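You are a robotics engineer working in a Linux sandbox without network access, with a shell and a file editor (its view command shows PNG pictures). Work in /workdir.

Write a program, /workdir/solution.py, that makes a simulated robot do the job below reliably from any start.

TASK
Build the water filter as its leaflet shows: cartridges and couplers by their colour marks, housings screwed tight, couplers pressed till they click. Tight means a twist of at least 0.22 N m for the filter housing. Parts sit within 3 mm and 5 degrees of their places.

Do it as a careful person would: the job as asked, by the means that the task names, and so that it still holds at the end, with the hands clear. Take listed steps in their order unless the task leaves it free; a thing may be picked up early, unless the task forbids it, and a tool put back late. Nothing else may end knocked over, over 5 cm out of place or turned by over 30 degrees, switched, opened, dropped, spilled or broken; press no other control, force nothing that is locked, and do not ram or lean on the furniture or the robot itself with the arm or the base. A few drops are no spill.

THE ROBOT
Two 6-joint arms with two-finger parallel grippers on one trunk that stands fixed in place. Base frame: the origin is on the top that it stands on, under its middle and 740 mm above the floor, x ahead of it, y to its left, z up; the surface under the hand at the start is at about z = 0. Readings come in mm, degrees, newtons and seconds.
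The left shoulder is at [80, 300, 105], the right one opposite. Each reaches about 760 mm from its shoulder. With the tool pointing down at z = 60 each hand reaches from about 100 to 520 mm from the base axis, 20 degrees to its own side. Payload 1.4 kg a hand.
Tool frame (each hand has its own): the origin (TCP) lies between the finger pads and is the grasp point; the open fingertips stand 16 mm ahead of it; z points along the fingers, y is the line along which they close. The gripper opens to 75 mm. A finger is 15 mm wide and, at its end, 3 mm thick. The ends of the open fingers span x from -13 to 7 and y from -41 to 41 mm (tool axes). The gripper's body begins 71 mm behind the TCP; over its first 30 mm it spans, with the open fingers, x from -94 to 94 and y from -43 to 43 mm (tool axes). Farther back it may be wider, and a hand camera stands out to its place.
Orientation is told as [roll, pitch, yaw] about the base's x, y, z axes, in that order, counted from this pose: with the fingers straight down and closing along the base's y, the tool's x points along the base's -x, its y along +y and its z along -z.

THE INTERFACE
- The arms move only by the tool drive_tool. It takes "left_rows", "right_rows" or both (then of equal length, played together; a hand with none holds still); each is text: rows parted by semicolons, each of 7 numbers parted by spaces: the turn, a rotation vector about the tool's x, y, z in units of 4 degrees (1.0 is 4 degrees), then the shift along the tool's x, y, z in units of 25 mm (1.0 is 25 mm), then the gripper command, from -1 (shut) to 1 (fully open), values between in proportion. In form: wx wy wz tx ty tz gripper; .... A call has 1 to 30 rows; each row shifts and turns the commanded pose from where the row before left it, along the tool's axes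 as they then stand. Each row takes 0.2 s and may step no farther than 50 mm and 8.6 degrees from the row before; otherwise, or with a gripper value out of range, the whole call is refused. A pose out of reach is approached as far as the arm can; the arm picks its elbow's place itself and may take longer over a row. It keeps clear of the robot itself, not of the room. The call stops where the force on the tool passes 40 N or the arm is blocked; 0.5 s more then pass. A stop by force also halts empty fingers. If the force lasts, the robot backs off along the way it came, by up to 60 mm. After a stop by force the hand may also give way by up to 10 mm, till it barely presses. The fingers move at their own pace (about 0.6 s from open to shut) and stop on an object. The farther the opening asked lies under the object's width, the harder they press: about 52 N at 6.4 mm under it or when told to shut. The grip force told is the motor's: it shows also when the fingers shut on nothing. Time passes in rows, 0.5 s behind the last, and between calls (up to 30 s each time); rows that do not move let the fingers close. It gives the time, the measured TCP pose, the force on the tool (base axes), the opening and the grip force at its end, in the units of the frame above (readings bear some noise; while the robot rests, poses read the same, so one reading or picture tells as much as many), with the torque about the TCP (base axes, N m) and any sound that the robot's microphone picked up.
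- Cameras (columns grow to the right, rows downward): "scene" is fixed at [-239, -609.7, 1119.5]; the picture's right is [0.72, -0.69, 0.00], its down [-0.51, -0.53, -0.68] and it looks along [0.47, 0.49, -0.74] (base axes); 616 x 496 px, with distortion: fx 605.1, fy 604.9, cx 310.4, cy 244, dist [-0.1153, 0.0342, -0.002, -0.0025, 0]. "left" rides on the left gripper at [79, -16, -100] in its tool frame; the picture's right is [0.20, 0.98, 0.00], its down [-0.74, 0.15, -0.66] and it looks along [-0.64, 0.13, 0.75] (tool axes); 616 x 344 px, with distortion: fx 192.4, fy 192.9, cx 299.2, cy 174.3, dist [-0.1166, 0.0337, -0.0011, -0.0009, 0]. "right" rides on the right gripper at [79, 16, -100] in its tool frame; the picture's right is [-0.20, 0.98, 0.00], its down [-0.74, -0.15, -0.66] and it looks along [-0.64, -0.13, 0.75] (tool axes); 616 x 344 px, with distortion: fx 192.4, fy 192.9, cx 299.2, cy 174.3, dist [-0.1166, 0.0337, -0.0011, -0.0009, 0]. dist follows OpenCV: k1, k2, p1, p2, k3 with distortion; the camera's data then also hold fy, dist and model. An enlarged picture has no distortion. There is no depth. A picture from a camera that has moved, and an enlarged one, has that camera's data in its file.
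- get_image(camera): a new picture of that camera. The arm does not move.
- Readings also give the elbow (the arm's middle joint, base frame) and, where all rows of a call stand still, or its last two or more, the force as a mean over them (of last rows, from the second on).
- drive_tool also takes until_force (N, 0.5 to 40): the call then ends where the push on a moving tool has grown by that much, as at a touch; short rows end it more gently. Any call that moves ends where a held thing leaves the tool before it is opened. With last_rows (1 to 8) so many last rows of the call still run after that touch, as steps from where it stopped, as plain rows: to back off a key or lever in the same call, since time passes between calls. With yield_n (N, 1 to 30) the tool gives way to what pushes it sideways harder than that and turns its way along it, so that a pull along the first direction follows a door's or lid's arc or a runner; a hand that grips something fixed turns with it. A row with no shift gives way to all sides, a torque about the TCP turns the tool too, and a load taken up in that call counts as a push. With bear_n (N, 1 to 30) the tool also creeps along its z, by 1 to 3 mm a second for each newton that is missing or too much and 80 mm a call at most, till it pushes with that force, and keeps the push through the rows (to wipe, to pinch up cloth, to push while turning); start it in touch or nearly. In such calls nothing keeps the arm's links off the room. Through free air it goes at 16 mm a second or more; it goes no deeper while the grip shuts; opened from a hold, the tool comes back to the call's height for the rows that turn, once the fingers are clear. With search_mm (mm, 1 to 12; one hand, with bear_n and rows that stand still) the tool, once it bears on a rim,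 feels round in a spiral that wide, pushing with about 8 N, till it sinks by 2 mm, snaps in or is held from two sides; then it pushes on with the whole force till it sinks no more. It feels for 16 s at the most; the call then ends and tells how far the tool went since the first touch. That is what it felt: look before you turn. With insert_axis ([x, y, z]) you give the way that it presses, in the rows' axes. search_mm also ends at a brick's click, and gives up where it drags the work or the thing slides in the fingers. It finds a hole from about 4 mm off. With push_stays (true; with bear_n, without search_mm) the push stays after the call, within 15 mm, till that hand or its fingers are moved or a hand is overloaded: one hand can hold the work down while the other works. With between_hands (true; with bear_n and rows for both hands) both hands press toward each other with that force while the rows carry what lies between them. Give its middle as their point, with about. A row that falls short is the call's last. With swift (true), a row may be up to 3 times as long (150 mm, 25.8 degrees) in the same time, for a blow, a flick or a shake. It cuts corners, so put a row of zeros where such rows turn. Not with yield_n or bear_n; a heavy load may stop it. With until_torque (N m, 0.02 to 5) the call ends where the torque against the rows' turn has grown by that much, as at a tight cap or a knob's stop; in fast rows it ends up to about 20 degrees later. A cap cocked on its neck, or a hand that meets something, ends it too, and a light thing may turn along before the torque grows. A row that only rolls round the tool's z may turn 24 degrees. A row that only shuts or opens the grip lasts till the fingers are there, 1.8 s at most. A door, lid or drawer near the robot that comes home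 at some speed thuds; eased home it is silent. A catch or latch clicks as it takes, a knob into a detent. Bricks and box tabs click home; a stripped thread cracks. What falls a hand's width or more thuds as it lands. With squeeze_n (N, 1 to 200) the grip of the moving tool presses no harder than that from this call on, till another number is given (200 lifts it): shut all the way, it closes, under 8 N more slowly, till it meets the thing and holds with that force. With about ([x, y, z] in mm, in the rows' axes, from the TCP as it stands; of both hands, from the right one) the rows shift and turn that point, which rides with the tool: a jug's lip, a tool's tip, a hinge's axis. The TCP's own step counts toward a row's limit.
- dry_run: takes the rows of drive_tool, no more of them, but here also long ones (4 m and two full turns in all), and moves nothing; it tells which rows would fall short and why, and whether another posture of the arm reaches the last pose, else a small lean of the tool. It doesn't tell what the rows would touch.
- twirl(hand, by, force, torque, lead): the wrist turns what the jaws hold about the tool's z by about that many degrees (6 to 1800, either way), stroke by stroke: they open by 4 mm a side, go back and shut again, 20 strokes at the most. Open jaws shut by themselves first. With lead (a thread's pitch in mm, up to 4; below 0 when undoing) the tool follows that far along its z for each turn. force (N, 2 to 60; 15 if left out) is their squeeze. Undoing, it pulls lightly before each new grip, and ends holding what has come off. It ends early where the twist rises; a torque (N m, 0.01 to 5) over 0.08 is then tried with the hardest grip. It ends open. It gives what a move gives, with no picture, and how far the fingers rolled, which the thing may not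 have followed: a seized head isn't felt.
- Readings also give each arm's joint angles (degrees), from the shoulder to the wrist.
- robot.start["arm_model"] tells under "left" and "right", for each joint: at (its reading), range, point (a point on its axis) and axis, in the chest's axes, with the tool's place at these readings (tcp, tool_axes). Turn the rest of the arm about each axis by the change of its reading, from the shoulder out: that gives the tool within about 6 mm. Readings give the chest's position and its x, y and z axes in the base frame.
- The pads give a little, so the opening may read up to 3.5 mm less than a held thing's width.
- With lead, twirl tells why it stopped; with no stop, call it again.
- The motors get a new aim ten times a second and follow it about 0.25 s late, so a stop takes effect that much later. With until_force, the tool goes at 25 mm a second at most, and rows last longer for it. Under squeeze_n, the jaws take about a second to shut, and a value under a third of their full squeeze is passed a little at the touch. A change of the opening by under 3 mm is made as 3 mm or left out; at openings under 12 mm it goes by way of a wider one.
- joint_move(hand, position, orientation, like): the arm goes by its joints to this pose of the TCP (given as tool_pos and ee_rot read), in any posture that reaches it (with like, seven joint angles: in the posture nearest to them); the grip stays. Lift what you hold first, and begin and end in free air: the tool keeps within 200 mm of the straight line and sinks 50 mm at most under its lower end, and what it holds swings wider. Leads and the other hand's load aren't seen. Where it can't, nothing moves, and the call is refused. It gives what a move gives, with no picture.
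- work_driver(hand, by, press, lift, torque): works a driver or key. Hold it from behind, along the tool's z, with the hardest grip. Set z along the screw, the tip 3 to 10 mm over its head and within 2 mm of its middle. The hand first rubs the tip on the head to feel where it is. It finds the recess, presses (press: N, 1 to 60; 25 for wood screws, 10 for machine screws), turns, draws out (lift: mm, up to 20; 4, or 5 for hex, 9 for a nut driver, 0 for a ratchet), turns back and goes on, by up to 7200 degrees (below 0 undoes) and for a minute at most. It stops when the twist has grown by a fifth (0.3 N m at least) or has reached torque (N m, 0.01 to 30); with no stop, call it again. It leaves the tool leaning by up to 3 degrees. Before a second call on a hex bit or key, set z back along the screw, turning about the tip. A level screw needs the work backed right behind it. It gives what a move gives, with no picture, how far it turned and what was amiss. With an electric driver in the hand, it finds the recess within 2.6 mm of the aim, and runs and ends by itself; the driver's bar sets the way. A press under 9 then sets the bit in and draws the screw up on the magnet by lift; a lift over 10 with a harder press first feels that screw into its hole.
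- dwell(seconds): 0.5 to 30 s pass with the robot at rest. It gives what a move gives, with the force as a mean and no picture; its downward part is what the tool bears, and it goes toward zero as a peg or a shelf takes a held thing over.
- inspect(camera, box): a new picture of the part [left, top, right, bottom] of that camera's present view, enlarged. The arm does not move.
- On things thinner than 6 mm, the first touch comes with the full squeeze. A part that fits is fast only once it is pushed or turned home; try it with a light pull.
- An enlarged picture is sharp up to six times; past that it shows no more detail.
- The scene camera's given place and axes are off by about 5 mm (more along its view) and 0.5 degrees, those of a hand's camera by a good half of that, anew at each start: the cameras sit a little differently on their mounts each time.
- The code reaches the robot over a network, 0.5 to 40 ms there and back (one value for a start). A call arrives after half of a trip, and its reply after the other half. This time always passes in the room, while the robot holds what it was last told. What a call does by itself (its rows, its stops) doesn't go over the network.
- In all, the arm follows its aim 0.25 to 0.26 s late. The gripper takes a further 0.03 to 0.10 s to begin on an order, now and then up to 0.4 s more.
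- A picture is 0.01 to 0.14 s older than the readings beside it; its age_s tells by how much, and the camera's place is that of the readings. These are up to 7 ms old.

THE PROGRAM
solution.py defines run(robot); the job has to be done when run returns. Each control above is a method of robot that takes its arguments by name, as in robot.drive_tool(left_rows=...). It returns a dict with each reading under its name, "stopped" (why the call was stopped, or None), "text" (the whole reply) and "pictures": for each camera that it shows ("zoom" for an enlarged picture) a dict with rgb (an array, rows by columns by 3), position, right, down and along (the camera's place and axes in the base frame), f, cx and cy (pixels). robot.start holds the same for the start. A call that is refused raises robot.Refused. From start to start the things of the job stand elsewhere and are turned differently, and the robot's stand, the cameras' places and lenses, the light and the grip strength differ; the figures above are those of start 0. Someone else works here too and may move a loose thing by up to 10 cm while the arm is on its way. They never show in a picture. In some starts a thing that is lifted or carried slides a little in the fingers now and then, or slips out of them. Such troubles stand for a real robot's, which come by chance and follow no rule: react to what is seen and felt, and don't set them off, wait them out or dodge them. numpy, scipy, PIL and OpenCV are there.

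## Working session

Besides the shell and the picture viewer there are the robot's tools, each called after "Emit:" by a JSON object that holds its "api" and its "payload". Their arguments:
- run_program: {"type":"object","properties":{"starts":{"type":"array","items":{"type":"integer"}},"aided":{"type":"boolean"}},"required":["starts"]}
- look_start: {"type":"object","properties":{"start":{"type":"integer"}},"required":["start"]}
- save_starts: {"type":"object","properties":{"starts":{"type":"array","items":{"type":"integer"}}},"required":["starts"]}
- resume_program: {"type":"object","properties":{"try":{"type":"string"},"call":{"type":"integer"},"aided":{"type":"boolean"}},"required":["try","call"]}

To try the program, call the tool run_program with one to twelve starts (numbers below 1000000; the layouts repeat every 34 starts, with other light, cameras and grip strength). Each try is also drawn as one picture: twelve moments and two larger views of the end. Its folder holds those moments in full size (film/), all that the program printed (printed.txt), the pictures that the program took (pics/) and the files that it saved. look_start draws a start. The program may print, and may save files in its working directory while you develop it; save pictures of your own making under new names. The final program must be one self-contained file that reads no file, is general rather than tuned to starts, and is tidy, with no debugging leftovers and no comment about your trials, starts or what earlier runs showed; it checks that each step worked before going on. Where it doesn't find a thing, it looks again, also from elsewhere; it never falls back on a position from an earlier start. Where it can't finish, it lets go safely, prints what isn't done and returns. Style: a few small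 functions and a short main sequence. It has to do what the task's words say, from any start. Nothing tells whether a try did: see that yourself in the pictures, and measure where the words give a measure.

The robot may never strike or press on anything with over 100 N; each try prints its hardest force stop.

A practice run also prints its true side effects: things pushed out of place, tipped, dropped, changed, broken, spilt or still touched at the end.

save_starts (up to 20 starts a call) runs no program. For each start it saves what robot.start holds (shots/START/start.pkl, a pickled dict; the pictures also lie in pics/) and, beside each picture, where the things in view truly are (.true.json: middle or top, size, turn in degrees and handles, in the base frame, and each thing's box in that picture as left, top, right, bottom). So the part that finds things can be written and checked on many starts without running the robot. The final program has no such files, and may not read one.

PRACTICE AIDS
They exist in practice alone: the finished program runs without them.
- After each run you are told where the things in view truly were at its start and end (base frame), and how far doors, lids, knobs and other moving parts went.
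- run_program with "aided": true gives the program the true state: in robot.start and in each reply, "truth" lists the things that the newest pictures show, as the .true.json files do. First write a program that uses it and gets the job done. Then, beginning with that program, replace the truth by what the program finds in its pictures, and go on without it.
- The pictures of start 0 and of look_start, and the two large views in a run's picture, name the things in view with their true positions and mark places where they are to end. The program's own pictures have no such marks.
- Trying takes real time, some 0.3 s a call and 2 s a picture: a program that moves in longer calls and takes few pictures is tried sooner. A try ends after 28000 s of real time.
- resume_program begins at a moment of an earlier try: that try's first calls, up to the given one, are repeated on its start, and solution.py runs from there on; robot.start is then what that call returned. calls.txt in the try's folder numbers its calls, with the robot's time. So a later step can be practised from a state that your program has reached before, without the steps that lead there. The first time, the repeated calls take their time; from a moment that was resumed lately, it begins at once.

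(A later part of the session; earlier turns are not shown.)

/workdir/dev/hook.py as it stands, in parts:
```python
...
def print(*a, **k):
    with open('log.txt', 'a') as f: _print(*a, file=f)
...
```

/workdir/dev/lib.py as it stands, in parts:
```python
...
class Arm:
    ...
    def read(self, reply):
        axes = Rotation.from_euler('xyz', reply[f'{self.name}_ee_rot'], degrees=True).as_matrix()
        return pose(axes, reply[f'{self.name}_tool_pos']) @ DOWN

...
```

Emit:
{"api": "run_program", "payload": {"starts": [117,119,121,122,124,126,127,128,129,131,149,154]}}

```text
start 117: the program ran to its end; ended at 1829 s after 1015 calls; force stops 0; side effects: none; picture: runs/060_start117/film.png
truly, at the start (base frame, mm): filter base middle [404.0, -25.0, 38.0], turned -91.0 degrees; seal ring middle [274.0, 95.0, 23.0], turned -90.0 degrees; sediment cartridge middle [363.0, 242.0, 57.0], turned 58.0 degrees; seal ring middle [274.0, 10.0, 23.0], turned -90.0 degrees; carbon cartridge middle [463.0, 347.0, 57.0], turned -56.0 degrees; seal ring middle [274.0, -75.0, 23.0], turned -90.0 degrees; resin cartridge middle [220.0, 214.0, 57.0], turned 128.0 degrees; filter housing middle [438.0, -237.0, 38.0], turned 3.0 degrees; filter housing middle [337.0, -363.0, 38.0], turned -164.0 degrees; filter housing middle [299.0, -274.0, 38.0], turned 173.0 degrees; inlet coupler middle [172.0, -225.0, 12.0], turned -172.0 degrees; outlet coupler middle [274.0, 180.0, 36.0], turned -90.0 degrees; water filter board middle [379.0, 10.0, 12.0], turned -90.0 degrees; water filter leaflet middle [649.0, 10.0, 133.0], turned -90.0 degrees
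truly, at the end (base frame, mm): filter base middle [404.0, -25.0, 38.0], turned -91.0 degrees; seal ring middle [405.0, 59.0, 42.0], turned 60.0 degrees; sediment cartridge middle [404.0, 60.0, 89.0], turned 29.0 degrees; seal ring middle [404.0, -110.0, 42.0], turned 119.0 degrees; carbon cartridge middle [403.0, -25.0, 89.0], turned -102.0 degrees; resin cartridge middle [402.0, -110.0, 89.0], turned 82.0 degrees; filter housing middle [403.0, -110.0, 108.0], turned -172.0 degrees; filter housing middle [404.0, -25.0, 108.0], turned -106.0 degrees; filter housing middle [405.0, 60.0, 108.0], turned 166.0 degrees; inlet coupler middle [405.0, 123.0, 72.0], turned 16.0 degrees; outlet coupler middle [402.0, -173.0, 72.0], turned -91.0 degrees

start 119: the program ran to its end; ended at 1813 s after 1004 calls; force stops 1, the hardest at 40 N; side effects: none; picture: runs/060_start119/film.png
truly, at the start (base frame, mm): filter base middle [404.0, 10.0, 38.0], turned -90.0 degrees; seal ring middle [274.0, 95.0, 23.0], turned -90.0 degrees; sediment cartridge middle [389.0, 265.0, 57.0], turned -90.0 degrees; seal ring middle [274.0, 10.0, 23.0], turned -90.0 degrees; carbon cartridge middle [411.0, 398.0, 57.0], turned 105.0 degrees; seal ring middle [274.0, -75.0, 23.0], turned -90.0 degrees; resin cartridge middle [103.0, 121.0, 48.0], turned -139.0 degrees; filter housing middle [551.0, -254.0, 36.0], turned 112.0 degrees; filter housing middle [407.0, -327.0, 38.0], turned 127.0 degrees; filter housing middle [301.0, -280.0, 38.0], turned 161.0 degrees; inlet coupler middle [253.0, -187.0, 21.0], turned 54.0 degrees; outlet coupler middle [190.0, 84.0, 12.0], turned 165.0 degrees; water filter board middle [379.0, 10.0, 12.0], turned -90.0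 degrees; water filter leaflet middle [649.0, 10.0, 133.0], turned -90.0 degrees
truly, at the end (base frame, mm): filter base middle [404.0, 10.0, 38.0], turned -90.0 degrees; sediment cartridge middle [404.0, 95.0, 89.0], turned -120.0 degrees; seal ring middle [405.0, -74.0, 42.0], turned 120.0 degrees; carbon cartridge middle [404.0, 10.0, 89.0], turned 27.0 degrees; resin cartridge middle [403.0, -75.0, 89.0], turned 144.0 degrees; filter housing middle [404.0, -75.0, 108.0], turned -82.0 degrees; filter housing middle [404.0, 10.0, 108.0], turned 26.0 degrees; filter housing middle [404.0, 95.0, 108.0], turned -157.0 degrees; inlet coupler middle [404.0, 158.0, 72.0], turned -161.0 degrees; outlet coupler middle [404.0, -138.0, 72.0], turned 110.0 degrees

start 121: the program ran to its end; ended at 1775 s after 984 calls; force stops 0; side effects: none; picture: runs/060_start121/film.png
truly, at the start (base frame, mm): filter base middle [404.0, 60.0, 38.0], turned -90.0 degrees; seal ring middle [274.0, 145.0, 23.0], turned -90.0 degrees; sediment cartridge middle [417.0, 350.0, 57.0], turned 48.0 degrees; seal ring middle [274.0, 60.0, 23.0], turned -90.0 degrees; carbon cartridge middle [481.0, 443.0, 57.0], turned -4.0 degrees; seal ring middle [274.0, -25.0, 23.0], turned -90.0 degrees; resin cartridge middle [265.0, 355.0, 57.0], turned -35.0 degrees; filter housing middle [532.0, -220.0, 38.0], turned -85.0 degrees; filter housing middle [356.0, -292.0, 38.0], turned 129.0 degrees; filter housing middle [319.0, -185.0, 74.0], turned -90.0 degrees; inlet coupler middle [258.0, -98.0, 22.0], turned 43.0 degrees; outlet coupler middle [299.0, 232.0, 22.0], turned 0.0 degrees; water filter board middle [379.0, 60.0, 12.0], turned -90.0 degrees;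 water filter leaflet middle [649.0, 60.0, 133.0], turned -90.0 degrees
truly, at the end (base frame, mm): filter base middle [404.0, 60.0, 38.0], turned -90.0 degrees; seal ring middle [405.0, 60.0, 42.0], turned 58.0 degrees; sediment cartridge middle [403.0, 145.0, 89.0], turned -12.0 degrees; carbon cartridge middle [404.0, 61.0, 89.0], turned -51.0 degrees; seal ring middle [406.0, -25.0, 42.0], turned 120.0 degrees; resin cartridge middle [404.0, -25.0, 89.0], turned -112.0 degrees; filter housing middle [404.0, 145.0, 108.0], turned -107.0 degrees; filter housing middle [404.0, -25.0, 108.0], turned -136.0 degrees; filter housing middle [404.0, 60.0, 108.0], turned -79.0 degrees; inlet coupler middle [404.0, 208.0, 72.0], turned 111.0 degrees; outlet coupler middle [404.0, -88.0, 72.0], turned -140.0 degrees

start 122: the program ran to its end; ended at 1909 s after 1087 calls; force stops 0; side effects: none; picture: runs/060_start122/film.png
truly, at the start (base frame, mm): filter base middle [404.0, 110.0, 38.0], turned -90.0 degrees; seal ring middle [274.0, 195.0, 23.0], turned -90.0 degrees; sediment cartridge middle [462.0, 346.0, 57.0], turned -108.0 degrees; seal ring middle [274.0, 110.0, 23.0], turned -90.0 degrees; carbon cartridge middle [487.0, 461.0, 57.0], turned -45.0 degrees; seal ring middle [274.0, 25.0, 23.0], turned -90.0 degrees; resin cartridge middle [327.0, 342.0, 57.0], turned -40.0 degrees; filter housing middle [503.0, -152.0, 38.0], turned 91.0 degrees; filter housing middle [342.0, -283.0, 37.0], turned -85.0 degrees; filter housing middle [288.0, -146.0, 38.0], turned -121.0 degrees; inlet coupler middle [224.0, -69.0, 22.0], turned -178.0 degrees; outlet coupler middle [230.0, 255.0, 22.0], turned 60.0 degrees; water filter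 board middle [379.0, 110.0, 12.0], turned -90.0 degrees; water filter leaflet middle [649.0, 114.0, 133.0], turned -90.0 degrees; new impeller middle [239.0, -670.0, 13.0], turned -90.0 degrees
truly, at the end (base frame, mm): filter base middle [404.0, 110.0, 38.0], turned -90.0 degrees; seal ring middle [405.0, 110.0, 42.0], turned -119.0 degrees; sediment cartridge middle [404.0, 196.0, 89.0], turned -136.0 degrees; carbon cartridge middle [404.0, 111.0, 89.0], turned -90.0 degrees; seal ring middle [404.0, 24.0, 42.0], turned 60.0 degrees; resin cartridge middle [403.0, 26.0, 89.0], turned -101.0 degrees; filter housing middle [404.0, 25.0, 108.0], turned -72.0 degrees; filter housing middle [404.0, 195.0, 108.0], turned -8.0 degrees; filter housing middle [404.0, 110.0, 108.0], turned 165.0 degrees; inlet coupler middle [404.0, 258.0, 72.0], turned 142.0 degrees; outlet coupler middle [403.0, -38.0, 72.0], turned -141.0 degrees

start 124: the program ran to its end; ended at 3553 s after 2010 calls; force stops 0; side effects: none; picture: runs/060_start124/film.png
truly, at the start (base frame, mm): filter base middle [408.0, 15.0, 38.0], turned -110.0 degrees; seal ring middle [262.0, 79.0, 23.0], turned -91.0 degrees; sediment cartridge middle [384.0, 312.0, 57.0], turned -53.0 degrees; seal ring middle [261.0, -6.0, 23.0], turned -91.0 degrees; carbon cartridge middle [442.0, 376.0, 57.0], turned 80.0 degrees; seal ring middle [260.0, -90.0, 23.0], turned -91.0 degrees; resin cartridge middle [231.0, 305.0, 57.0], turned 64.0 degrees; filter housing middle [537.0, -261.0, 37.0], turned -4.0 degrees; filter housing middle [413.0, -343.0, 38.0], turned -177.0 degrees; filter housing middle [307.0, -286.0, 38.0], turned 102.0 degrees; inlet coupler middle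 [249.0, -225.0, 22.0], turned 60.0 degrees; outlet coupler middle [177.0, 184.0, 11.0], turned -161.0 degrees; water filter board middle [366.0, -7.0, 12.0], turned -91.0 degrees; water filter leaflet middle [649.0, 10.0, 133.0], turned -90.0 degrees
truly, at the end (base frame, mm): filter base middle [407.0, 15.0, 38.0], turned -110.0 degrees; seal ring middle [378.0, -63.0, 42.0], turned -174.0 degrees; sediment cartridge middle [436.0, 96.0, 89.0], turned -102.0 degrees; seal ring middle [436.0, 95.0, 42.0], turned -154.0 degrees; carbon cartridge middle [407.0, 16.0, 89.0], turned 112.0 degrees; resin cartridge middle [377.0, -64.0, 89.0], turned 1.0 degrees; filter housing middle [378.0, -64.0, 108.0], turned -99.0 degrees; filter housing middle [436.0, 95.0, 108.0], turned 177.0 degrees; filter housing middle [407.0, 15.0, 108.0], turned -171.0 degrees; inlet coupler middle [458.0, 155.0, 73.0], turned -108.0 degrees; outlet coupler middle [356.0, -124.0, 72.0], turned -120.0 degrees

start 126: the program ran to its end; ended at 1864 s after 1040 calls; force stops 0; side effects: none; picture: runs/060_start126/film.png
truly, at the start (base frame, mm): filter base middle [404.0, 110.0, 38.0], turned -90.0 degrees; seal ring middle [274.0, 195.0, 23.0], turned -90.0 degrees; sediment cartridge middle [411.0, 339.0, 57.0], turned 17.0 degrees; seal ring middle [274.0, 110.0, 23.0], turned -90.0 degrees; carbon cartridge middle [531.0, 403.0, 57.0], turned -93.0 degrees; seal ring middle [274.0, 25.0, 23.0], turned -90.0 degrees; resin cartridge middle [224.0, 322.0, 57.0], turned 105.0 degrees; filter housing middle [434.0, -126.0, 38.0], turned -91.0 degrees; filter housing middle [362.0, -223.0, 38.0], turned -149.0 degrees; filter housing middle [319.0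, -135.0, 74.0], turned -90.0 degrees; inlet coupler middle [302.0, -55.0, 22.0], turned -156.0 degrees; outlet coupler middle [257.0, 262.0, 22.0], turned 109.0 degrees; water filter board middle [379.0, 110.0, 12.0], turned -90.0 degrees; water filter leaflet middle [649.0, 110.0, 133.0], turned -90.0 degrees; new impeller middle [239.0, -670.0, 13.0], turned -90.0 degrees
truly, at the end (base frame, mm): filter base middle [404.0, 110.0, 38.0], turned -90.0 degrees; seal ring middle [404.0, 110.0, 42.0], turned 73.0 degrees; sediment cartridge middle [404.0, 195.0, 89.0], turned -14.0 degrees; seal ring middle [405.0, 194.0, 42.0], turned 89.0 degrees; carbon cartridge middle [404.0, 110.0, 89.0], turned -108.0 degrees; seal ring middle [404.0, 25.0, 42.0], turned 71.0 degrees; resin cartridge middle [403.0, 25.0, 89.0], turned 18.0 degrees; filter housing middle [404.0, 25.0, 108.0], turned 50.0 degrees; filter housing middle [404.0, 195.0, 108.0], turned -87.0 degrees; filter housing middle [404.0, 110.0, 108.0], turned -81.0 degrees; inlet coupler middle [404.0, 258.0, 72.0], turned 141.0 degrees; outlet coupler middle [404.0, -38.0, 72.0], turned -142.0 degrees

start 127: the program ran to its end; ended at 2122 s after 1186 calls; force stops 0; side effects: none; picture: runs/060_start127/film.png
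truly, at the start (base frame, mm): filter base middle [404.0, 160.0, 38.0], turned -90.0 degrees; seal ring middle [274.0, 245.0, 23.0], turned -90.0 degrees; sediment cartridge middle [420.0, 416.0, 57.0], turned -159.0 degrees; seal ring middle [274.0, 160.0, 23.0], turned -90.0 degrees; carbon cartridge middle [437.0, 540.0, 57.0], turned 9.0 degrees; seal ring middle [274.0, 75.0, 23.0], turned -90.0 degrees; resin cartridge middle [267.0, 437.0, 57.0], turned -138.0 degrees; filter housing middle [489.0, -85.0, 74.0], turned -90.0 degrees; filter housing middle [344.0, -176.0, 38.0], turned -150.0 degrees; filter housing middle [307.0, -53.0, 38.0], turned 23.0 degrees; inlet coupler middle [182.0, 82.0, 12.0], turned 175.0 degrees; outlet coupler middle [174.0, 327.0, 12.0], turned -163.0 degrees; water filter board middle [379.0, 160.0, 12.0], turned -90.0 degrees; water filter leaflet middle [649.0, 160.0, 133.0], turned -90.0 degrees; new impeller middle [239.0, -620.0, 13.0], turned -90.0 degrees
truly, at the end (base frame, mm): filter base middle [404.0, 160.0, 38.0], turned -90.0 degrees; seal ring middle [405.0, 159.0, 42.0], turned -123.0 degrees; sediment cartridge middle [404.0, 245.0, 89.0], turned 171.0 degrees; seal ring middle [404.0, 244.0, 42.0], turned -110.0 degrees; carbon cartridge middle [404.0, 160.0, 89.0], turned -51.0 degrees; seal ring middle [404.0, 75.0, 42.0], turned -136.0 degrees; resin cartridge middle [404.0, 76.0, 89.0], turned 167.0 degrees; filter housing middle [404.0, 160.0, 108.0], turned -51.0 degrees; filter housing middle [404.0, 245.0, 108.0], turned 176.0 degrees; filter housing middle [404.0, 75.0, 108.0], turned -40.0 degrees; inlet coupler middle [404.0, 308.0, 72.0], turned 6.0 degrees; outlet coupler middle [404.0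, 12.0, 72.0], turned 175.0 degrees

start 128: the program ran to its end; ended at 2159 s after 1217 calls; force stops 0; side effects: none; picture: runs/060_start128/film.png
truly, at the start (base frame, mm): filter base middle [390.0, 164.0, 38.0], turned -90.0 degrees; seal ring middle [261.0, 249.0, 23.0], turned -90.0 degrees; sediment cartridge middle [401.0, 394.0, 57.0], turned 121.0 degrees; seal ring middle [260.0, 164.0, 23.0], turned -90.0 degrees; carbon cartridge middle [592.0, 520.0, 18.0], turned 80.0 degrees; seal ring middle [260.0, 79.0, 23.0], turned -90.0 degrees; resin cartridge middle [322.0, 459.0, 57.0], turned -116.0 degrees; filter housing middle [449.0, -84.0, 38.0], turned 69.0 degrees; filter housing middle [362.0, -189.0, 38.0], turned 77.0 degrees; filter housing middle [294.0, -115.0, 38.0], turned -43.0 degrees; inlet coupler middle [162.0, 11.0, 12.0], turned -120.0 degrees; outlet coupler middle [213.0, 383.0, 20.0], turned 87.0 degrees; water filter board middle [365.0, 164.0, 12.0], turned -90.0 degrees; water filter leaflet middle [653.0, 143.0, 133.0], turned -90.0 degrees; new impeller middle [239.0, -620.0, 13.0], turned -90.0 degrees
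truly, at the end (base frame, mm): filter base middle [390.0, 164.0, 38.0], turned -90.0 degrees; seal ring middle [392.0, 164.0, 42.0], turned -122.0 degrees; sediment cartridge middle [391.0, 249.0, 89.0], turned 92.0 degrees; seal ring middle [392.0, 249.0, 42.0], turned -107.0 degrees; carbon cartridge middle [390.0, 163.0, 89.0], turned -25.0 degrees; seal ring middle [391.0, 79.0, 42.0], turned -123.0 degrees; resin cartridge middle [390.0, 79.0, 89.0], turned -177.0 degrees; filter housing middle [390.0, 79.0, 108.0], turned 169.0 degrees; filter housing middle [390.0, 164.0, 108.0], turned -114.0 degrees; filter housing middle [391.0, 249.0, 108.0], turned 165.0 degrees; inlet coupler middle [391.0, 312.0, 72.0], turned 65.0 degrees; outlet coupler middle [389.0, 16.0, 72.0], turned 161.0 degrees

start 129: the program ran to its end; ended at 1717 s after 987 calls; force stops 0; side effects: none; picture: runs/060_start129/film.png
truly, at the start (base frame, mm): filter base middle [417.0, 81.0, 38.0], turned 70.0 degrees; seal ring middle [262.0, 194.0, 23.0], turned -91.0 degrees; sediment cartridge middle [344.0, 362.0, 57.0], turned -149.0 degrees; seal ring middle [260.0, 109.0, 23.0], turned -91.0 degrees; carbon cartridge middle [459.0, 439.0, 57.0], turned -69.0 degrees; seal ring middle [258.0, 24.0, 23.0], turned -91.0 degrees; resin cartridge middle [271.0, 330.0, 57.0], turned 52.0 degrees; filter housing middle [470.0, -140.0, 74.0], turned -91.0 degrees; filter housing middle [455.0, -252.0, 38.0], turned -52.0 degrees; filter housing middle [300.0, -137.0, 74.0], turned -91.0 degrees; inlet coupler middle [193.0, -83.0, 22.0], turned 161.0 degrees; outlet coupler middle [217.0, 267.0, 22.0], turned -47.0 degrees; water filter board middle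 [365.0, 107.0, 12.0], turned -91.0 degrees; water filter leaflet middle [649.0, 110.0, 133.0], turned -90.0 degrees; new impeller middle [239.0, -670.0, 13.0], turned -90.0 degrees
truly, at the end (base frame, mm): filter base middle [417.0, 81.0, 38.0], turned 70.0 degrees; seal ring middle [417.0, 80.0, 42.0], turned -144.0 degrees; sediment cartridge middle [386.0, 1.0, 89.0], turned 152.0 degrees; seal ring middle [447.0, 160.0, 42.0], turned -129.0 degrees; carbon cartridge middle [416.0, 81.0, 89.0], turned -102.0 degrees; resin cartridge middle [446.0, 161.0, 89.0], turned -13.0 degrees; filter housing middle [387.0, 1.0, 108.0], turned -94.0 degrees; filter housing middle [446.0, 161.0, 108.0], turned 52.0 degrees; filter housing middle [417.0, 81.0, 108.0], turned -57.0 degrees; inlet coupler middle [365.0, -58.0, 72.0], turned -90.0 degrees; outlet coupler middle [468.0, 220.0, 72.0], turned 111.0 degrees

start 131: the program ran to its end; ended at 1907 s after 1089 calls; force stops 0; side effects: none; picture: runs/060_start131/film.png
truly, at the start (base frame, mm): filter base middle [348.0, 59.0, 38.0], turned -90.0 degrees; seal ring middle [218.0, 144.0, 23.0], turned -90.0 degrees; sediment cartridge middle [333.0, 314.0, 57.0], turned -90.0 degrees; seal ring middle [218.0, 59.0, 23.0], turned -90.0 degrees; carbon cartridge middle [449.0, 392.0, 57.0], turned -4.0 degrees; seal ring middle [218.0, -26.0, 23.0], turned -90.0 degrees; resin cartridge middle [270.0, 330.0, 57.0], turned -166.0 degrees; filter housing middle [492.0, -226.0, 37.0], turned 37.0 degrees; filter housing middle [318.0, -310.0, 38.0], turned 10.0 degrees; filter housing middle [263.0, -186.0, 74.0], turned -90.0 degrees; inlet coupler middle [191.0, -97.0, 22.0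], turned -92.0 degrees; outlet coupler middle [156.0, 194.0, 22.0], turned 100.0 degrees; water filter board middle [323.0, 59.0, 12.0], turned -90.0 degrees; water filter leaflet middle [599.0, 60.0, 133.0], turned -90.0 degrees
truly, at the end (base frame, mm): filter base middle [348.0, 59.0, 38.0], turned -90.0 degrees; seal ring middle [348.0, -26.0, 42.0], turned 62.0 degrees; sediment cartridge middle [348.0, 145.0, 89.0], turned -120.0 degrees; seal ring middle [349.0, 144.0, 42.0], turned 61.0 degrees; carbon cartridge middle [349.0, 60.0, 89.0], turned -49.0 degrees; seal ring middle [349.0, 58.0, 42.0], turned 58.0 degrees; resin cartridge middle [349.0, -25.0, 89.0], turned 116.0 degrees; filter housing middle [348.0, -26.0, 108.0], turned -68.0 degrees; filter housing middle [348.0, 144.0, 108.0], turned 126.0 degrees; filter housing middle [348.0, 59.0, 108.0], turned -68.0 degrees; inlet coupler middle [348.0, 207.0, 72.0], turned 78.0 degrees; outlet coupler middle [348.0, -89.0, 72.0], turned -98.0 degrees

start 149: the program ran to its end; ended at 1836 s after 1026 calls; force stops 0; side effects: none; picture: runs/060_start149/film.png
truly, at the start (base frame, mm): filter base middle [377.0, 39.0, 38.0], turned -89.0 degrees; seal ring middle [246.0, 123.0, 23.0], turned -89.0 degrees; sediment cartridge middle [357.0, 362.0, 57.0], turned 19.0 degrees; seal ring middle [247.0, 38.0, 23.0], turned -89.0 degrees; carbon cartridge middle [479.0, 380.0, 57.0], turned 92.0 degrees; seal ring middle [248.0, -47.0, 23.0], turned -89.0 degrees; resin cartridge middle [243.0, 322.0, 57.0], turned -57.0 degrees; filter housing middle [406.0, -200.0, 38.0], turned 7.0 degrees; filter housing middle [380.0, -276.0, 74.0], turned -89.0 degrees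; filter housing middle [294.0, -206.0, 74.0], turned -89.0 degrees; inlet coupler middle [155.0, -61.0, 12.0], turned 104.0 degrees; outlet coupler middle [275.0, 249.0, 22.0], turned -58.0 degrees; water filter board middle [352.0, 39.0, 12.0], turned -89.0 degrees; water filter leaflet middle [648.0, 60.0, 133.0], turned -90.0 degrees; new impeller middle [239.0, -720.0, 13.0], turned -90.0 degrees
truly, at the end (base frame, mm): filter base middle [377.0, 40.0, 38.0], turned -90.0 degrees; sediment cartridge middle [376.0, 125.0, 89.0], turned -25.0 degrees; seal ring middle [378.0, 39.0, 42.0], turned 61.0 degrees; carbon cartridge middle [377.0, 40.0, 89.0], turned 32.0 degrees; seal ring middle [379.0, -44.0, 42.0], turned 117.0 degrees; resin cartridge middle [378.0, -45.0, 89.0], turned -41.0 degrees; filter housing middle [378.0, -45.0, 108.0], turned -158.0 degrees; filter housing middle [376.0, 125.0, 108.0], turned -169.0 degrees; filter housing middle [377.0, 40.0, 108.0], turned -49.0 degrees; inlet coupler middle [376.0, 188.0, 72.0], turned 93.0 degrees; outlet coupler middle [378.0, -108.0, 72.0], turned 160.0 degrees

start 154: the program ran to its end; ended at 1811 s after 1061 calls; force stops 0; side effects: none; picture: runs/060_start154/film.png
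truly, at the start (base frame, mm): filter base middle [384.0, 111.0, 38.0], turned -97.0 degrees; seal ring middle [250.0, 185.0, 23.0], turned -91.0 degrees; sediment cartridge middle [339.0, 335.0, 57.0], turned 125.0 degrees; seal ring middle [248.0, 100.0, 23.0], turned -91.0 degrees; carbon cartridge middle [475.0, 467.0, 57.0], turned 8.0 degrees; seal ring middle [246.0, 15.0, 23.0], turned -91.0 degrees; resin cartridge middle [242.0, 330.0, 57.0], turned -136.0 degrees; filter housing middle [458.0, -149.0, 74.0], turned -91.0 degrees; filter housing middle [305.0, -226.0, 38.0], turned 156.0 degrees; filter housing middle [288.0, -146.0, 74.0], turned -91.0 degrees; inlet coupler middle [219.0, -97.0, 22.0], turned 31.0 degrees; outlet coupler middle [157.0, 263.0, 12.0], turned -146.0 degrees; water filter board middle [353.0, 98.0, 12.0], turned -91.0 degrees; water filter leaflet middle [645.0, 123.0, 133.0], turned -90.0 degrees; new impeller middle [239.0, -670.0, 13.0], turned -90.0 degrees
truly, at the end (base frame, mm): filter base middle [384.0, 111.0, 38.0], turned -98.0 degrees; seal ring middle [385.0, 112.0, 42.0], turned -127.0 degrees; sediment cartridge middle [395.0, 195.0, 89.0], turned 89.0 degrees; carbon cartridge middle [384.0, 112.0, 89.0], turned -59.0 degrees; seal ring middle [374.0, 27.0, 42.0], turned -130.0 degrees; resin cartridge middle [372.0, 27.0, 89.0], turned 125.0 degrees; filter housing middle [395.0, 196.0, 108.0], turned -102.0 degrees; filter housing middle [373.0, 27.0, 108.0], turned -175.0 degrees; filter housing middle [384.0, 111.0, 108.0], turned -76.0 degrees; inlet coupler middle [404.0, 258.0, 72.0], turned 134.0 degrees; outlet coupler middle [365.0, -35.0, 72.0], turned 124.0 degrees
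```

```bash
cd /workdir; cat runs/060_start*/printed.txt | cut -c1-300; for s in 117 119 121 122 124 126 127 128 129 131 149 154; do echo "== $s snaps $(grep -c 'heard: *snap' runs/060_start$s/log.txt)"; grep -E 'TROUBLE|   ! ' runs/060_start$s/log.txt | grep -vE 'heard: *snap|torque grew' | cut -c1-190 | head -22; done
```

```text
== 117 snaps 2
== 119 snaps 2
== 121 snaps 2
== 122 snaps 2
== 124 snaps 1
[414s] TROUBLE in carry: Trouble the black ring is not seen in the hand < see_held < see_held < pick < carry
[581s] TROUBLE in carry: Trouble the black ring is not seen in the hand < see_held < see_held < pick < carry
[833s] TROUBLE in carry: Trouble the black ring does not sit right < carry
   ! left 1692.4 aim-q [-15.33  19.19 -25.14  29.63 -46.97 -57.42] F [-0.3, 0.4, -0.3] stopped in row 11 (left hand): the held thing left the tool; the commanded pose is now the measured one
   ! left 1708.0 aim-q [-25.55  11.9  -16.43  19.57 -75.21 -85.65] F [-0.5, -1.3, 0.4] stopped in row 5 (left hand): the held thing left the tool; the commanded pose is now the measured one
   ! left 1725.3 aim-q [-25.61  11.88 -16.36  19.62 -75.43 -86.12] F [-2.1, 0.8, -1.2] stopped in row 5 (left hand): the held thing left the tool; the commanded pose is now the measured one
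   ! left 1742.4 aim-q [-25.06  12.84 -17.37  20.93 -73.77 -83.31] F [-0.4, 0.4, -0.1] stopped in row 5 (left hand): the held thing left the tool; the commanded pose is now the measured one
   ! short left q [ 14.08  13.42  86.31  63.07  41.87 -53.51] aim-q [-0.37  0.24  0.29 -5.61  3.23 -0.45] goal [ 13.63  13.72  86.57  56.66  45.32 -54.03] 3
[1755s] TROUBLE in screw: Trouble the housing does not get tight < screw < screw
[2163s] TROUBLE in press: Trouble the blue coupler did not click < press
[2233s] TROUBLE in press: Trouble the blue coupler did not click < press
[2304s] TROUBLE in press: Trouble the blue coupler did not click < press
[2374s] TROUBLE in press: Trouble the blue coupler did not click < press
[2448s] TROUBLE in press: Trouble the blue coupler did not click < press
[2518s] TROUBLE in press: Trouble the blue coupler did not click < press
[2750s] TROUBLE in press: Trouble the blue coupler did not click < press
[2821s] TROUBLE in press: Trouble the blue coupler did not click < press
[2891s] TROUBLE in press: Trouble the blue coupler did not click < press
[2965s] TROUBLE in press: Trouble the blue coupler did not click < press
[3035s] TROUBLE in press: Trouble the blue coupler did not click < press
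[3105s] TROUBLE in press: Trouble the blue coupler did not click < press
[3174s] TROUBLE in press: Trouble the blue coupler did not click < press
== 126 snaps 2
== 127 snaps 2
[830s] TROUBLE in install: Trouble no orange cartridge can be found and brought to its place < cheapest < install
== 128 snaps 2
[962s] TROUBLE in carry: Trouble the white housing is no longer in its place < approach < pick < carry
== 129 snaps 2
== 131 snaps 2
== 149 snaps 2
== 154 snaps 2
```

```bash
cd /workdir; grep 'heard: *snap' runs/060_start119/log.txt | cut -c1-260; L=runs/060_start124/log.txt; grep -A3 END $L | cut -c1-260; awk '/^\[15[0-9][0-9]s.*screw/{p=1} /^\[18[0-9][0-9]s.*install blue/{p=0} p' $L | grep -v settle | cut -c1-200 | head -60
```

```text
   ! left 1645.0 aim-q [ 0.19  0.48 -0.02 -0.05 -0.26 -0.12] F [-0.6, 1.3, 0.8] heard: snap | stops so far: 1, the hardest at 40 N | stopped in row 1 (left hand): the force on the tool passed its limit at 40 N (the readings are from after the stop); the comman
   ! right 1788.3 aim-q [-0.05  6.59  4.98  3.97  7.15  0.18] F [0.5, 0.1, 25.7] heard: snap | stops so far: 1, the hardest at 40 N
[3553s cpu309] END [[0.5, 10.9, 0.0], [14.8, 0.0, 0.0], [0.0, 0.0, 16.0]]
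left [[-7.4, -13.7, -4.6, 0.3, -0.2, -0.1], [0.3, 0.4, -1.3, -0.3, 0.0, -0.6], [-0.1, -0.1, 0.0, -0.0, -0.1, -0.0], [-6.6, 4.6, 10.2, -0.2, 0.1, -0.2]] [ 4.86  1.67 -9.75]
right [[6.6, -15.0, -5.6, -0.3, -0.3, -0.0], [-0.1, -0.0, -0.1, 2.7, 0.4, -1.5], [-0.2, -0.1, -0.0, -0.0, -0.0, -0.0], [-1.8, 0.2, -2.5, -0.4, 0.0, -0.7]] [ 5.84 -2.2  -1.69]
[1530s cpu194] screw 
  f261 white housing n1 s0.46 at [435.   78.3 113.1] moved [ 1.5 -0.9 -0.3] lean 0.2
  f262 white housing n1 s0.46 at [434.9  77.9 113.1] moved [-0.1 -0.4  0. ] lean 0.3
   relax screw t=1579.2 p [438.9  87.7 174.3] F [-8.1, -1.3, 0.8] M [0.09, 0.1, 0.17] open 35.1 22.9 lead [-0.28  0.97 -1.48  2.5  -2.3  -2.5 ]
   relax screw t=1595.1 p [439.1  88.6 174.4] F [-6.7, -1.5, -0.3] M [0.07, 0.12, 0.17] open 34.8 22.8 lead [-0.2   1.15 -1.52  2.56 -2.41 -2.72]
   relax screw t=1612.8 p [438.7  88.  172.8] F [-7.1, -1.5, 0.3] M [0.1, 0.14, 0.18] open 35.4 21.6 lead [-0.13  1.07 -1.71  2.65 -1.95 -2.35]
   relax screw t=1629.0 p [438.8  88.9 171.8] F [-7.3, -0.6, -0.2] M [0.09, 0.09, 0.2] open 34.5 20.7 lead [-0.19  1.1  -1.59  2.44 -2.41 -2.36]
   relax screw t=1644.5 p [438.7  89.6 170.6] F [-8.7, 0.0, 0.7] M [0.09, 0.05, 0.13] open 33.7 21.6 lead [-0.15  0.82 -1.11  1.75 -2.52 -2.  ]
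   relax screw t=1661.1 p [438.3  87.9 170.9] F [-7.2, -1.4, -0.3] M [0.03, 0.2, 0.19] open 34.8 22.2 lead [-0.13  0.95 -1.34  2.14 -1.82 -1.97]
   relax screw t=1676.7 p [437.7  91.4 167.8] F [-9.1, -0.4, -1.3] M [0.09, -0.06, 0.16] open 31.9 23.1 lead [ 0.04  1.27 -1.9   2.03 -2.51 -1.31]
   ! left 1692.4 aim-q [-15.33  19.19 -25.14  29.63 -46.97 -57.42] F [-0.3, 0.4, -0.3] stopped in row 11 (left hand): the held thing left the tool; the commanded pose is now the measured one
   relax screw t=1695.2 p [425.4  86.8 164.5] F [-9.8, -1.2, -4.8] M [0.09, -0.09, 0.04] open 0.0 46.1 lead [-0.61  1.35 -2.19  0.15 -1.63 -3.03]
   ! left 1708.0 aim-q [-25.55  11.9  -16.43  19.57 -75.21 -85.65] F [-0.5, -1.3, 0.4] stopped in row 5 (left hand): the held thing left the tool; the commanded pose is now the measured one
   relax screw t=1713.2 p [424.6  86.2 164.6] F [-10.0, -0.8, -5.5] M [0.08, -0.1, 0.06] open 0.1 0.0 lead [-0.62  1.08 -1.8  -0.41 -1.34 -3.06]
   ! left 1725.3 aim-q [-25.61  11.88 -16.36  19.62 -75.43 -86.12] F [-2.1, 0.8, -1.2] stopped in row 5 (left hand): the held thing left the tool; the commanded pose is now the measured one
   relax screw t=1730.3 p [425.9  87.2 165.5] F [-10.5, -0.9, -6.2] M [0.06, -0.06, 0.09] open 0.0 46.6 lead [-0.49  1.21 -1.81 -0.38 -1.38 -1.74]
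   ! left 1742.4 aim-q [-25.06  12.84 -17.37  20.93 -73.77 -83.31] F [-0.4, 0.4, -0.1] stopped in row 5 (left hand): the held thing left the tool; the commanded pose is now the measured one
   relax screw t=1746.7 p [426.2  87.5 165.3] F [-10.9, 0.0, -5.6] M [0.09, -0.13, 0.09] open 0.0 46.5 lead [-0.29  1.48 -2.46  0.39 -0.95 -2.03]
   ! short left q [ 14.08  13.42  86.31  63.07  41.87 -53.51] aim-q [-0.37  0.24  0.29 -5.61  3.23 -0.45] goal [ 13.63  13.72  86.57  56.66  45.32 -54.03] 3
    screw turned 504
[1755s] TROUBLE in screw: Trouble the housing does not get tight < screw < screw
[1755s cpu195] free_hand left
   relax free_hand t=1755.0 p [427.3  75.9 169.4] F [-3.8, 9.2, -5.2] M [-0.11, 0.04, -0.1] open 56.4 0.0 lead [ 0.35  1.45 -1.82  1.47  1.17  0.85]
[1776s cpu195] free_hand right
[1776s cpu195] find_base 
  f263 base n34 s0.71 at [405.7  -0.4  96.8] moved [ 8.1 21.7  1.4] lean 0.3
  f264 base n1 s0.70 at [405.4  -0.1  97.1] moved [-0.3  0.3  0.4] lean 0.4
[1776s cpu197] install white housing x=-85 setbacks=1 state s12 at 1776.0
[1776s cpu197] examine 
  f265 base s0.60 change [-0.2  0.4  0.5  0.1  0.5  0.1]
  f266 white housing n2 s0.70 at [435.1  79.2 108.1] moved [-0.2  0.4 -5.3] lean 0.1
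    sits white housing True
[1776s cpu198] screw 
  f267 white housing n1 s0.45 at [435.1  79.3 108.5] moved [-0.3  0.5 -4.9] lean 0.3
  f268 white housing n1 s0.22 at [436.   77.4 109. ] moved [ 0.9 -1.9  0.5] lean 0.4
   ! right 1807.0 aim-q [ 12.68   9.2  -15.47  15.77  50.43  48.32] F [-9.5, -4.4, -1.2] stopped in row 3 (right hand): the torque grew by the amount asked; the commanded pose is now the measured one
   relax screw t=1807.0 p [433.7  68.7 172.3] F [-9.5, -4.4, -1.2] M [0.16, -0.2, -0.62] open 37.2 22.8 lead [0. 0. 0. 0. 0. 0.]
   relax screw t=1813.8 p [432.7  69.6 171.2] F [10.4, 5.4, 5.0] M [-0.19, 0.33, 0.74] open 36.8 41.8 lead [ 0.67 -1.51  0.87 -1.35  2.53  2.61]
    screw turned 514
[1818s cpu199] install white housing x=85 setbacks=0 state s13 at 1818.2
  f269 blue coupler n1 s0.56 at [ 246.5 -235.9   19.8] moved [ 0.4 -0.4 -0.6] lean 93.5
  f270 red coupler n1 s0.59 at [173.7 170.   13.4] moved [-0.4  0.6  1.7] lean 92.1
[1818s cpu200] carry white housing at [ 533. -284.   35.] up=False right h95 tilt -70.0 cost 1.4 seat
  f271 white housing n1 s0.67 at [ 535.6 -286.2   37.1] moved [ 2.6 -2.4  1.8] lean 87.2
  f272 white housing n1 s0.56 at [ 535.6 -285.1   38.3] moved [-0.   1.2  1.2] lean 87.3
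  f273 held white housing s0.49 change [ 0.1  0.6  0.2 -0.1 -0.1 -0.2] opening 55.6
  f274 held white housing s0.53 change [ 1.2 -0.9  1.1  0.  -0.   0. ] opening 55.6
  f275 base s0.47 change [ 0.8 -0.6 -0.2  0.4 -0.  -0.1]
  f276 held white housing s0.55 change [ 0.2 -0.2  0.4  0.  -0.   0.1] opening 55.6
  f277 base s0.43 change [ 0.7  0.5  0.3  0.3 -0.3  0.1]
  f278 held white housing s0.59 change [ 0.3 -0.4 -0.   0.  -0.   0. ] opening 55.6
  f279 base s0.45 change [ 0.2 -0.9  0.1  0.2 -0.1 -0.1]
  f280 held white housing s0.60 change [-0.1  0.2 -0.3 -0.  -0.  -0. ] opening 55.6
  f281 base s0.46 change [ 1.5 -2.4  0.4  0.1 -0.  -0.2]
  f282 held white housing s0.60 change [ 0.3  0.2  0.6 -0.   0.  -0. ] opening 55.6
  f283 base s0.43 change [-0.3  0.1  0.3  0.1  0.1  0.1]
   relax slip_on t=1889.6 p [380.1 -88.4 142.8] F [0.7, -0.1, 6.1] M [-0.17, 0.03, 0.07] open 55.6 28.4 lead [-0.72  1.47  0.96 -1.29  1.88  0.7 ]
  f284 base s0.44 change [-2.2  1.3 -0.5 -0.1  0.2  0. ]
  f285 white housing n2 s0.65 at [379.2 -83.6 113.3] moved [ 0.   0.3 -0.1] lean 0.3
    sits white housing True
```

```bash
cd /workdir; L=runs/060_start124/log.txt; n=$(grep -n 'install blue' $L | head -1 | cut -d: -f1); sed -n "$n,$((n+62))p" $L | cut -c1-190; grep -E 'relax press|snap' $L | cut -c1-200
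```

```text
[2029s cpu210] install blue coupler x=-148 setbacks=0 state s14 at 2029.2
  f288 blue coupler n1 s0.56 at [ 246.5 -236.2   19.6] moved [ 0.2 -0.6 -0.8] lean 93.5
  f289 red coupler n1 s0.58 at [173.6 170.1  13.6] moved [-0.5  0.7  1.9] lean 92.1
[2029s cpu212] carry blue coupler at [ 246. -236.   20.] up=False right h47 tilt 70.0 cost 7.7 seat
  f290 blue coupler n1 s0.56 at [ 247.  -235.6   21.7] moved [0.7 0.1 1.3] lean 89.7
     settle 20.0 0 miss [-1.1 -1.1 -0.9 -0.1  0.1 -0. ]
  f291 blue coupler n1 s0.55 at [ 247.2 -235.4   20.2] moved [ 0.2  0.2 -1.5] lean 93.3
     settle 11.2 1 miss [-0.4  0.3  0.5  0.5 -0.1 -0.8]
  f292 held blue coupler s0.50 change [ 1.8  1.2  1.1 -0.3 -2.9  0.8] opening 11.1
  f293 held blue coupler s0.41 change [-1.5  0.1  0.4  0.   0.  -0. ] opening 10.9
  f294 base s0.52 change [-3.5  3.4  0.5  0.4  0.2 -0. ]
     settle 6.1 5 miss [ 0.1 -1.2 -3.  -0.1  0.5  0.3]
  f295 held blue coupler s0.43 change [ 0.1 -0.3  0.3  0.  -0.  -0. ] opening 10.9
  f296 base s0.56 change [ 1.  -1.1  0.9  0.4  0.2 -0.1]
     settle 1.7 3 miss [-0.2  0.4 -1.   0.5 -0.1  0.3]
  f297 held blue coupler s0.43 change [ 0.   0.1  0.3  0.  -0.  -0. ] opening 10.9
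  f298 base s0.57 change [-0.4  0.6  0.6  0.4  0.2  0. ]
     settle 0.7 0 miss [ 0.5 -0.1 -1.   0.4 -0.1  0.3]
   relax slip_on t=2093.5 p [448.  138.1  94.9] F [-0.5, -1.1, 3.2] M [-0.14, 0.17, 0.06] open 10.9 35.6 lead [ 0.02  1.84  0.33  0.57 -0.37  1.23]
  f299 base s0.41 change [-1.   0.7  1.4  0.4  0.1 -0. ]
  f300 blue coupler n2 s0.44 at [458.3 137.2  72.1] moved [ 0.4 -0.   0.2] lean 0.6
    sits blue coupler True
[2099s cpu219] press 
  f301 blue coupler n1 s0.52 at [457.5 137.2  71.5] moved [-0.4 -0.  -0.4] lean 0.1
     settle 21.1 0 miss [-0.2  1.7 -2.6  0.3  0.3  0.3]
  f302 blue coupler n1 s0.49 at [458.3 137.6  72. ] moved [0.9 0.4 0.4] lean 0.3
     settle 10.9 0 miss [-1.  -0.4 -2.   0.   0.5  0.1]
   relax press t=2157.6 p [366.1 178.8   8.4] F [9.8, -3.0, 27.1] M [-0.15, -0.4, -0.1] open 0.0 24.9 lead [ 0.05  7.12  7.13 15.45  5.89  0.53]
[2163s] TROUBLE in press: Trouble the blue coupler did not click < press
[2163s cpu219] free_hand left
   relax free_hand t=2162.8 p [370.  181.1  76.1] F [-0.1, -1.6, -4.4] M [0.06, -0.06, 0.06] open 29.0 0.0 lead [-0.3  -1.58 -0.88  0.98 -0.9  -0.74]
[2182s cpu219] free_hand right
[2182s cpu219] find_base 
  f303 base n34 s0.72 at [405.8  -0.6  93.3] moved [ 8.1 21.4  0.9] lean 0.4
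  f304 base n1 s0.74 at [405.4  -0.2  93.8] moved [-0.5  0.4  0.4] lean 0.5
[2182s cpu222] install blue coupler x=-148 setbacks=1 state s15 at 2181.6
[2182s cpu222] examine 
  f305 base s0.59 change [ 0.3  0.  -0.5  0.1  0.5  0.1]
  f306 blue coupler n2 s0.54 at [456.9 138.3  72.2] moved [-0.2  0.5  0.3] lean 1.1
    sits blue coupler True
[2182s cpu223] press 
  f307 blue coupler n1 s0.55 at [457.9 136.9  71.3] moved [ 0.8 -1.  -0.6] lean 0.2
     settle 22.3 0 miss [ 0.5  1.  -3.7  0.4  0.7  0.2]
  f308 blue coupler n1 s0.54 at [458.3 138.2  72.5] moved [0.4 1.3 1.2] lean 0.4
     settle 8.9 0 miss [ 0.2  0.4 -2.2  0.   0.6  0.1]
   relax press t=2227.6 p [358.9 176.    8.3] F [6.2, -1.8, 28.1] M [-0.11, -0.63, -0.14] open 0.0 10.1 lead [-0.05  7.78  7.55 18.75  3.29  0.6 ]
[2233s] TROUBLE in press: Trouble the blue coupler did not click < press
[2233s cpu224] free_hand left
   relax free_hand t=2232.8 p [360.9 176.4  76.6] F [-0.7, -1.6, -4.8] M [0.09, -0.12, 0.07] open 29.0 0.2 lead [-0.16 -0.89 -1.54  1.39 -0.91 -0.75]
[2252s cpu224] free_hand right
[2252s cpu224] find_base 
  f309 base n34 s0.73 at [405.8  -0.7  93.2] moved [ 8.1 21.4  0.8] lean 0.4
  f310 base n1 s0.74 at [405.3  -0.2  93.7] moved [-0.5  0.4  0.4] lean 0.5
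[2252s cpu227] install blue coupler x=-148 setbacks=2 state s16 at 2251.7
[2252s cpu227] examine 
  f311 base s0.59 change [ 0.3  0.  -0.5  0.1  0.5  0.1]
  f312 blue coupler n2 s0.49 at [456.1 138.6  72.8] moved [-0.9  0.8  0.9] lean 10.9
    sits blue coupler True
[2252s cpu228] press 
  f313 blue coupler n1 s0.54 at [457.3 137.3  71.3] moved [ 0.3 -0.6 -0.6] lean 0.2
     settle 21.9 0 miss [ 0.5  0.5 -3.1  0.3  0.6 -0.1]
  f314 blue coupler n1 s0.53 at [457.8 137.5  72.3] moved [0.5 0.2 1. ] lean 0.2
     settle 9.6 0 miss [-0.2  0.7 -2.8 -0.   0.5  0.2]
   relax press t=2157.6 p [366.1 178.8   8.4] F [9.8, -3.0, 27.1] M [-0.15, -0.4, -0.1] open 0.0 24.9 lead [ 0.05  7.12  7.13 15.45  5.89  0.53]
   relax press t=2227.6 p [358.9 176.    8.3] F [6.2, -1.8, 28.1] M [-0.11, -0.63, -0.14] open 0.0 10.1 lead [-0.05  7.78  7.55 18.75  3.29  0.6 ]
   relax press t=2298.5 p [363.4 179.1   8.7] F [7.3, -2.6, 26.9] M [-0.17, -0.58, -0.09] open 0.0 11.1 lead [ 0.02  7.28  7.15 15.27  5.92  0.72]
   relax press t=2369.1 p [360.7 174.5   8.2] F [6.0, -2.0, 28.0] M [-0.13, -0.62, -0.09] open 0.0 9.7 lead [-0.02  7.54  7.86 19.28  3.22  0.7 ]
   relax press t=2443.4 p [363.2 180.1   8.2] F [7.0, -3.3, 27.0] M [-0.16, -0.57, -0.09] open 0.0 11.4 lead [ 0.09  7.32  6.87 15.14  5.71  0.76]
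   relax press t=2513.0 p [373.8 185.4   9.3] F [6.1, -3.6, 25.6] M [-0.2, -0.53, -0.09] open 0.0 10.1 lead [ 0.14  6.67  5.69 10.69  7.91  0.74]
   ! right 2680.6 aim-q [0.04 5.05 5.12 9.07 4.66 0.01] F [1.2, 0.5, 22.8] heard: snap
   relax press t=2680.6 p [ 348.8 -146.8   89.2] F [1.2, 0.5, 22.8] M [0.16, -0.01, 0.01] open 10.8 42.7 lead [0.04 5.05 5.12 9.07 4.66 0.01]
   relax press t=2744.4 p [365.5 180.2   8.6] F [9.2, -2.9, 27.6] M [-0.14, -0.44, -0.08] open 0.0 10.9 lead [ 0.03  7.41  6.88 15.55  5.96  0.53]
   relax press t=2815.5 p [353.8 177.1   8.2] F [8.1, -2.3, 28.6] M [-0.04, -0.53, -0.09] open 0.0 0.2 lead [ 0.06  7.51  7.8  17.91  3.06  0.77]
   relax press t=2886.1 p [359.1 174.7   8.1] F [9.9, -2.6, 29.2] M [-0.16, -0.5, -0.12] open 0.0 11.6 lead [ 0.08  7.64  7.78 19.25  3.13  0.68]
   relax press t=2959.8 p [362.4 180.1   8.4] F [6.1, -3.0, 26.7] M [-0.2, -0.59, -0.16] open 0.0 9.8 lead [ 0.03  7.17  6.85 15.33  5.64  0.67]
   relax press t=3030.0 p [363.4 180.5   8.4] F [6.7, -1.8, 26.7] M [-0.13, -0.55, -0.11] open 0.0 25.6 lead [ 0.13  6.96  6.94 15.39  5.85  0.71]
   relax press t=3100.6 p [374.3 185.6   9.3] F [5.9, -2.6, 25.8] M [-0.28, -0.52, -0.15] open 0.0 11.0 lead [ 0.12  6.75  5.92 10.85  7.83  0.84]
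   relax press t=3169.1 p [360.4 181.4   8.3] F [5.0, -2.8, 27.1] M [-0.19, -0.58, -0.1] open 0.0 10.3 lead [-0.01  7.31  6.84 15.01  5.55  0.64]
   relax press t=3239.9 p [362.9 178.9   8.6] F [4.4, -1.9, 27.5] M [-0.19, -0.64, -0.12] open 0.0 11.8 lead [-0.03  7.39  6.86 15.94  5.85  0.66]
   relax press t=3310.5 p [362.4 180.2   8.4] F [8.6, -4.4, 27.1] M [-0.13, -0.54, -0.05] open 0.0 11.1 lead [ 0.19  7.09  7.   15.42  5.96  0.59]
   relax press t=3382.9 p [361.8 179.4   8.7] F [6.3, -2.5, 26.5] M [-0.17, -0.59, -0.1] open 0.0 10.9 lead [ 0.1   7.31  6.68 15.65  6.    0.7 ]
   relax press t=3453.9 p [372.9 185.5   9.1] F [5.0, -1.0, 23.1] M [-0.24, -0.49, -0.08] open 0.0 11.9 lead [ 0.07  6.53  5.81 10.43  7.97  0.64]
   relax press t=3528.9 p [349.6 179.8   8.3] F [8.4, -2.8, 26.1] M [-0.09, -0.55, -0.1] open 0.0 11.7 lead [ 0.2   7.48  7.45 18.43  2.96  0.84]
```

```bash
cd /workdir; python - <<'E'
import glob,re,numpy as np
np.set_printoptions(precision=1,suppress=True,linewidth=200)
R=[];N=[]
for f in sorted(glob.glob('runs/0[456]*_start*/log.txt')):
    for m in re.finditer(r'^(left|right) \[\[.*\]\] \[(.*)\]',open(f).read(),re.M):
        v=np.array(m[2].split(),float)
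        if v.any() and int(f[5:8])>=44: R.append(v);N.append(f[5:-8]+m[1])
R=np.array(R);print(len(R),R.mean(0),R.std(0),np.percentile(R,[1,5,50,95,99],axis=0))
for i in np.argsort(-np.linalg.norm(R-np.median(R,0),axis=1))[:10]: print(N[i],R[i])
E
ls runs/060_start124/pics | head -70 | tr '\n' ' '; grep -c . runs/060_start124/calls.txt; sed -n 28,75p runs/060_start124/calls.txt | awk '{printf "%s:%s ",$1,$4}'
```

```text
154 [ 0.5  0.2 -0.1] [2.5 1.8 3. ] [[-4.3 -3.6 -7.3]
 [-3.4 -2.6 -4.8]
 [ 0.6  0.2  0. ]
 [ 4.9  3.2  5.2]
 [ 6.7  3.9  6.7]]
060_start124left [ 4.9  1.7 -9.8]
051_start61right [ 7.5 -0.6 -6.9]
049_start19right [-4.3 -2.1  7.9]
057_start107left [ 6.6  0.5 -6.1]
045_start33right [ 0.7 -2.6 -7.8]
049_start18left [-3.3 -1.9  6.4]
051_start47left [-4.4  1.6  5.6]
044_start1right [ 6.7  3.9 -2.4]
057_start114left [ 4.  -1.2 -6.4]
053_start71left [-1.3  1.4  6.9]
000_left.json 000_left.png 000_right.json 000_right.png 000_scene.json 000_scene.png 019_zoom.json 019_zoom.png 020_zoom.json 020_zoom.png 021_zoom.json 021_zoom.png 022_zoom.json 022_zoom.png 023_zoom.json 023_zoom.png 024_zoom.json 024_zoom.png 025_zoom.json 025_zoom.png 026_zoom.json 026_zoom.png 027_zoom.json 027_zoom.png 028_zoom.json 028_zoom.png 029_zoom.json 029_zoom.png 030_zoom.json 030_zoom.png 031_zoom.json 031_zoom.png 033_zoom.json 033_zoom.png 034_zoom.json 034_zoom.png 035_zoom.json 035_zoom.png 036_zoom.json 036_zoom.png 038_zoom.json 038_zoom.png 039_zoom.json 039_zoom.png 041_zoom.json 041_zoom.png 042_zoom.json 042_zoom.png 043_zoom.json 043_zoom.png 045_zoom.json 045_zoom.png 046_zoom.json 046_zoom.png 047_zoom.json 047_zoom.png 048_zoom.json 048_zoom.png 057_zoom.json 057_zoom.png 058_zoom.json 058_zoom.png 063_zoom.json 063_zoom.png 064_zoom.json 064_zoom.png 069_zoom.json 069_zoom.png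 070_zoom.json 070_zoom.png 2010
28:inspect 29:inspect 30:inspect 31:inspect 32:inspect 33:inspect 34:inspect 35:inspect 36:inspect 37:inspect 38:inspect 39:inspect 40:drive_tool 41:drive_tool 42:joint_move 43:drive_tool 44:joint_move 45:dwell 46:inspect 47:inspect 48:drive_tool 49:joint_move 50:dwell 51:inspect 52:inspect 53:drive_tool 54:joint_move 55:dwell 56:inspect 57:inspect 58:drive_tool 59:drive_tool 60:joint_move 61:dwell 62:inspect 63:drive_tool 64:joint_move 65:dwell 66:inspect 67:drive_tool 68:joint_move 69:dwell 70:inspect 71:drive_tool 72:joint_move 73:dwell 74:inspect 75:drive_tool 
```

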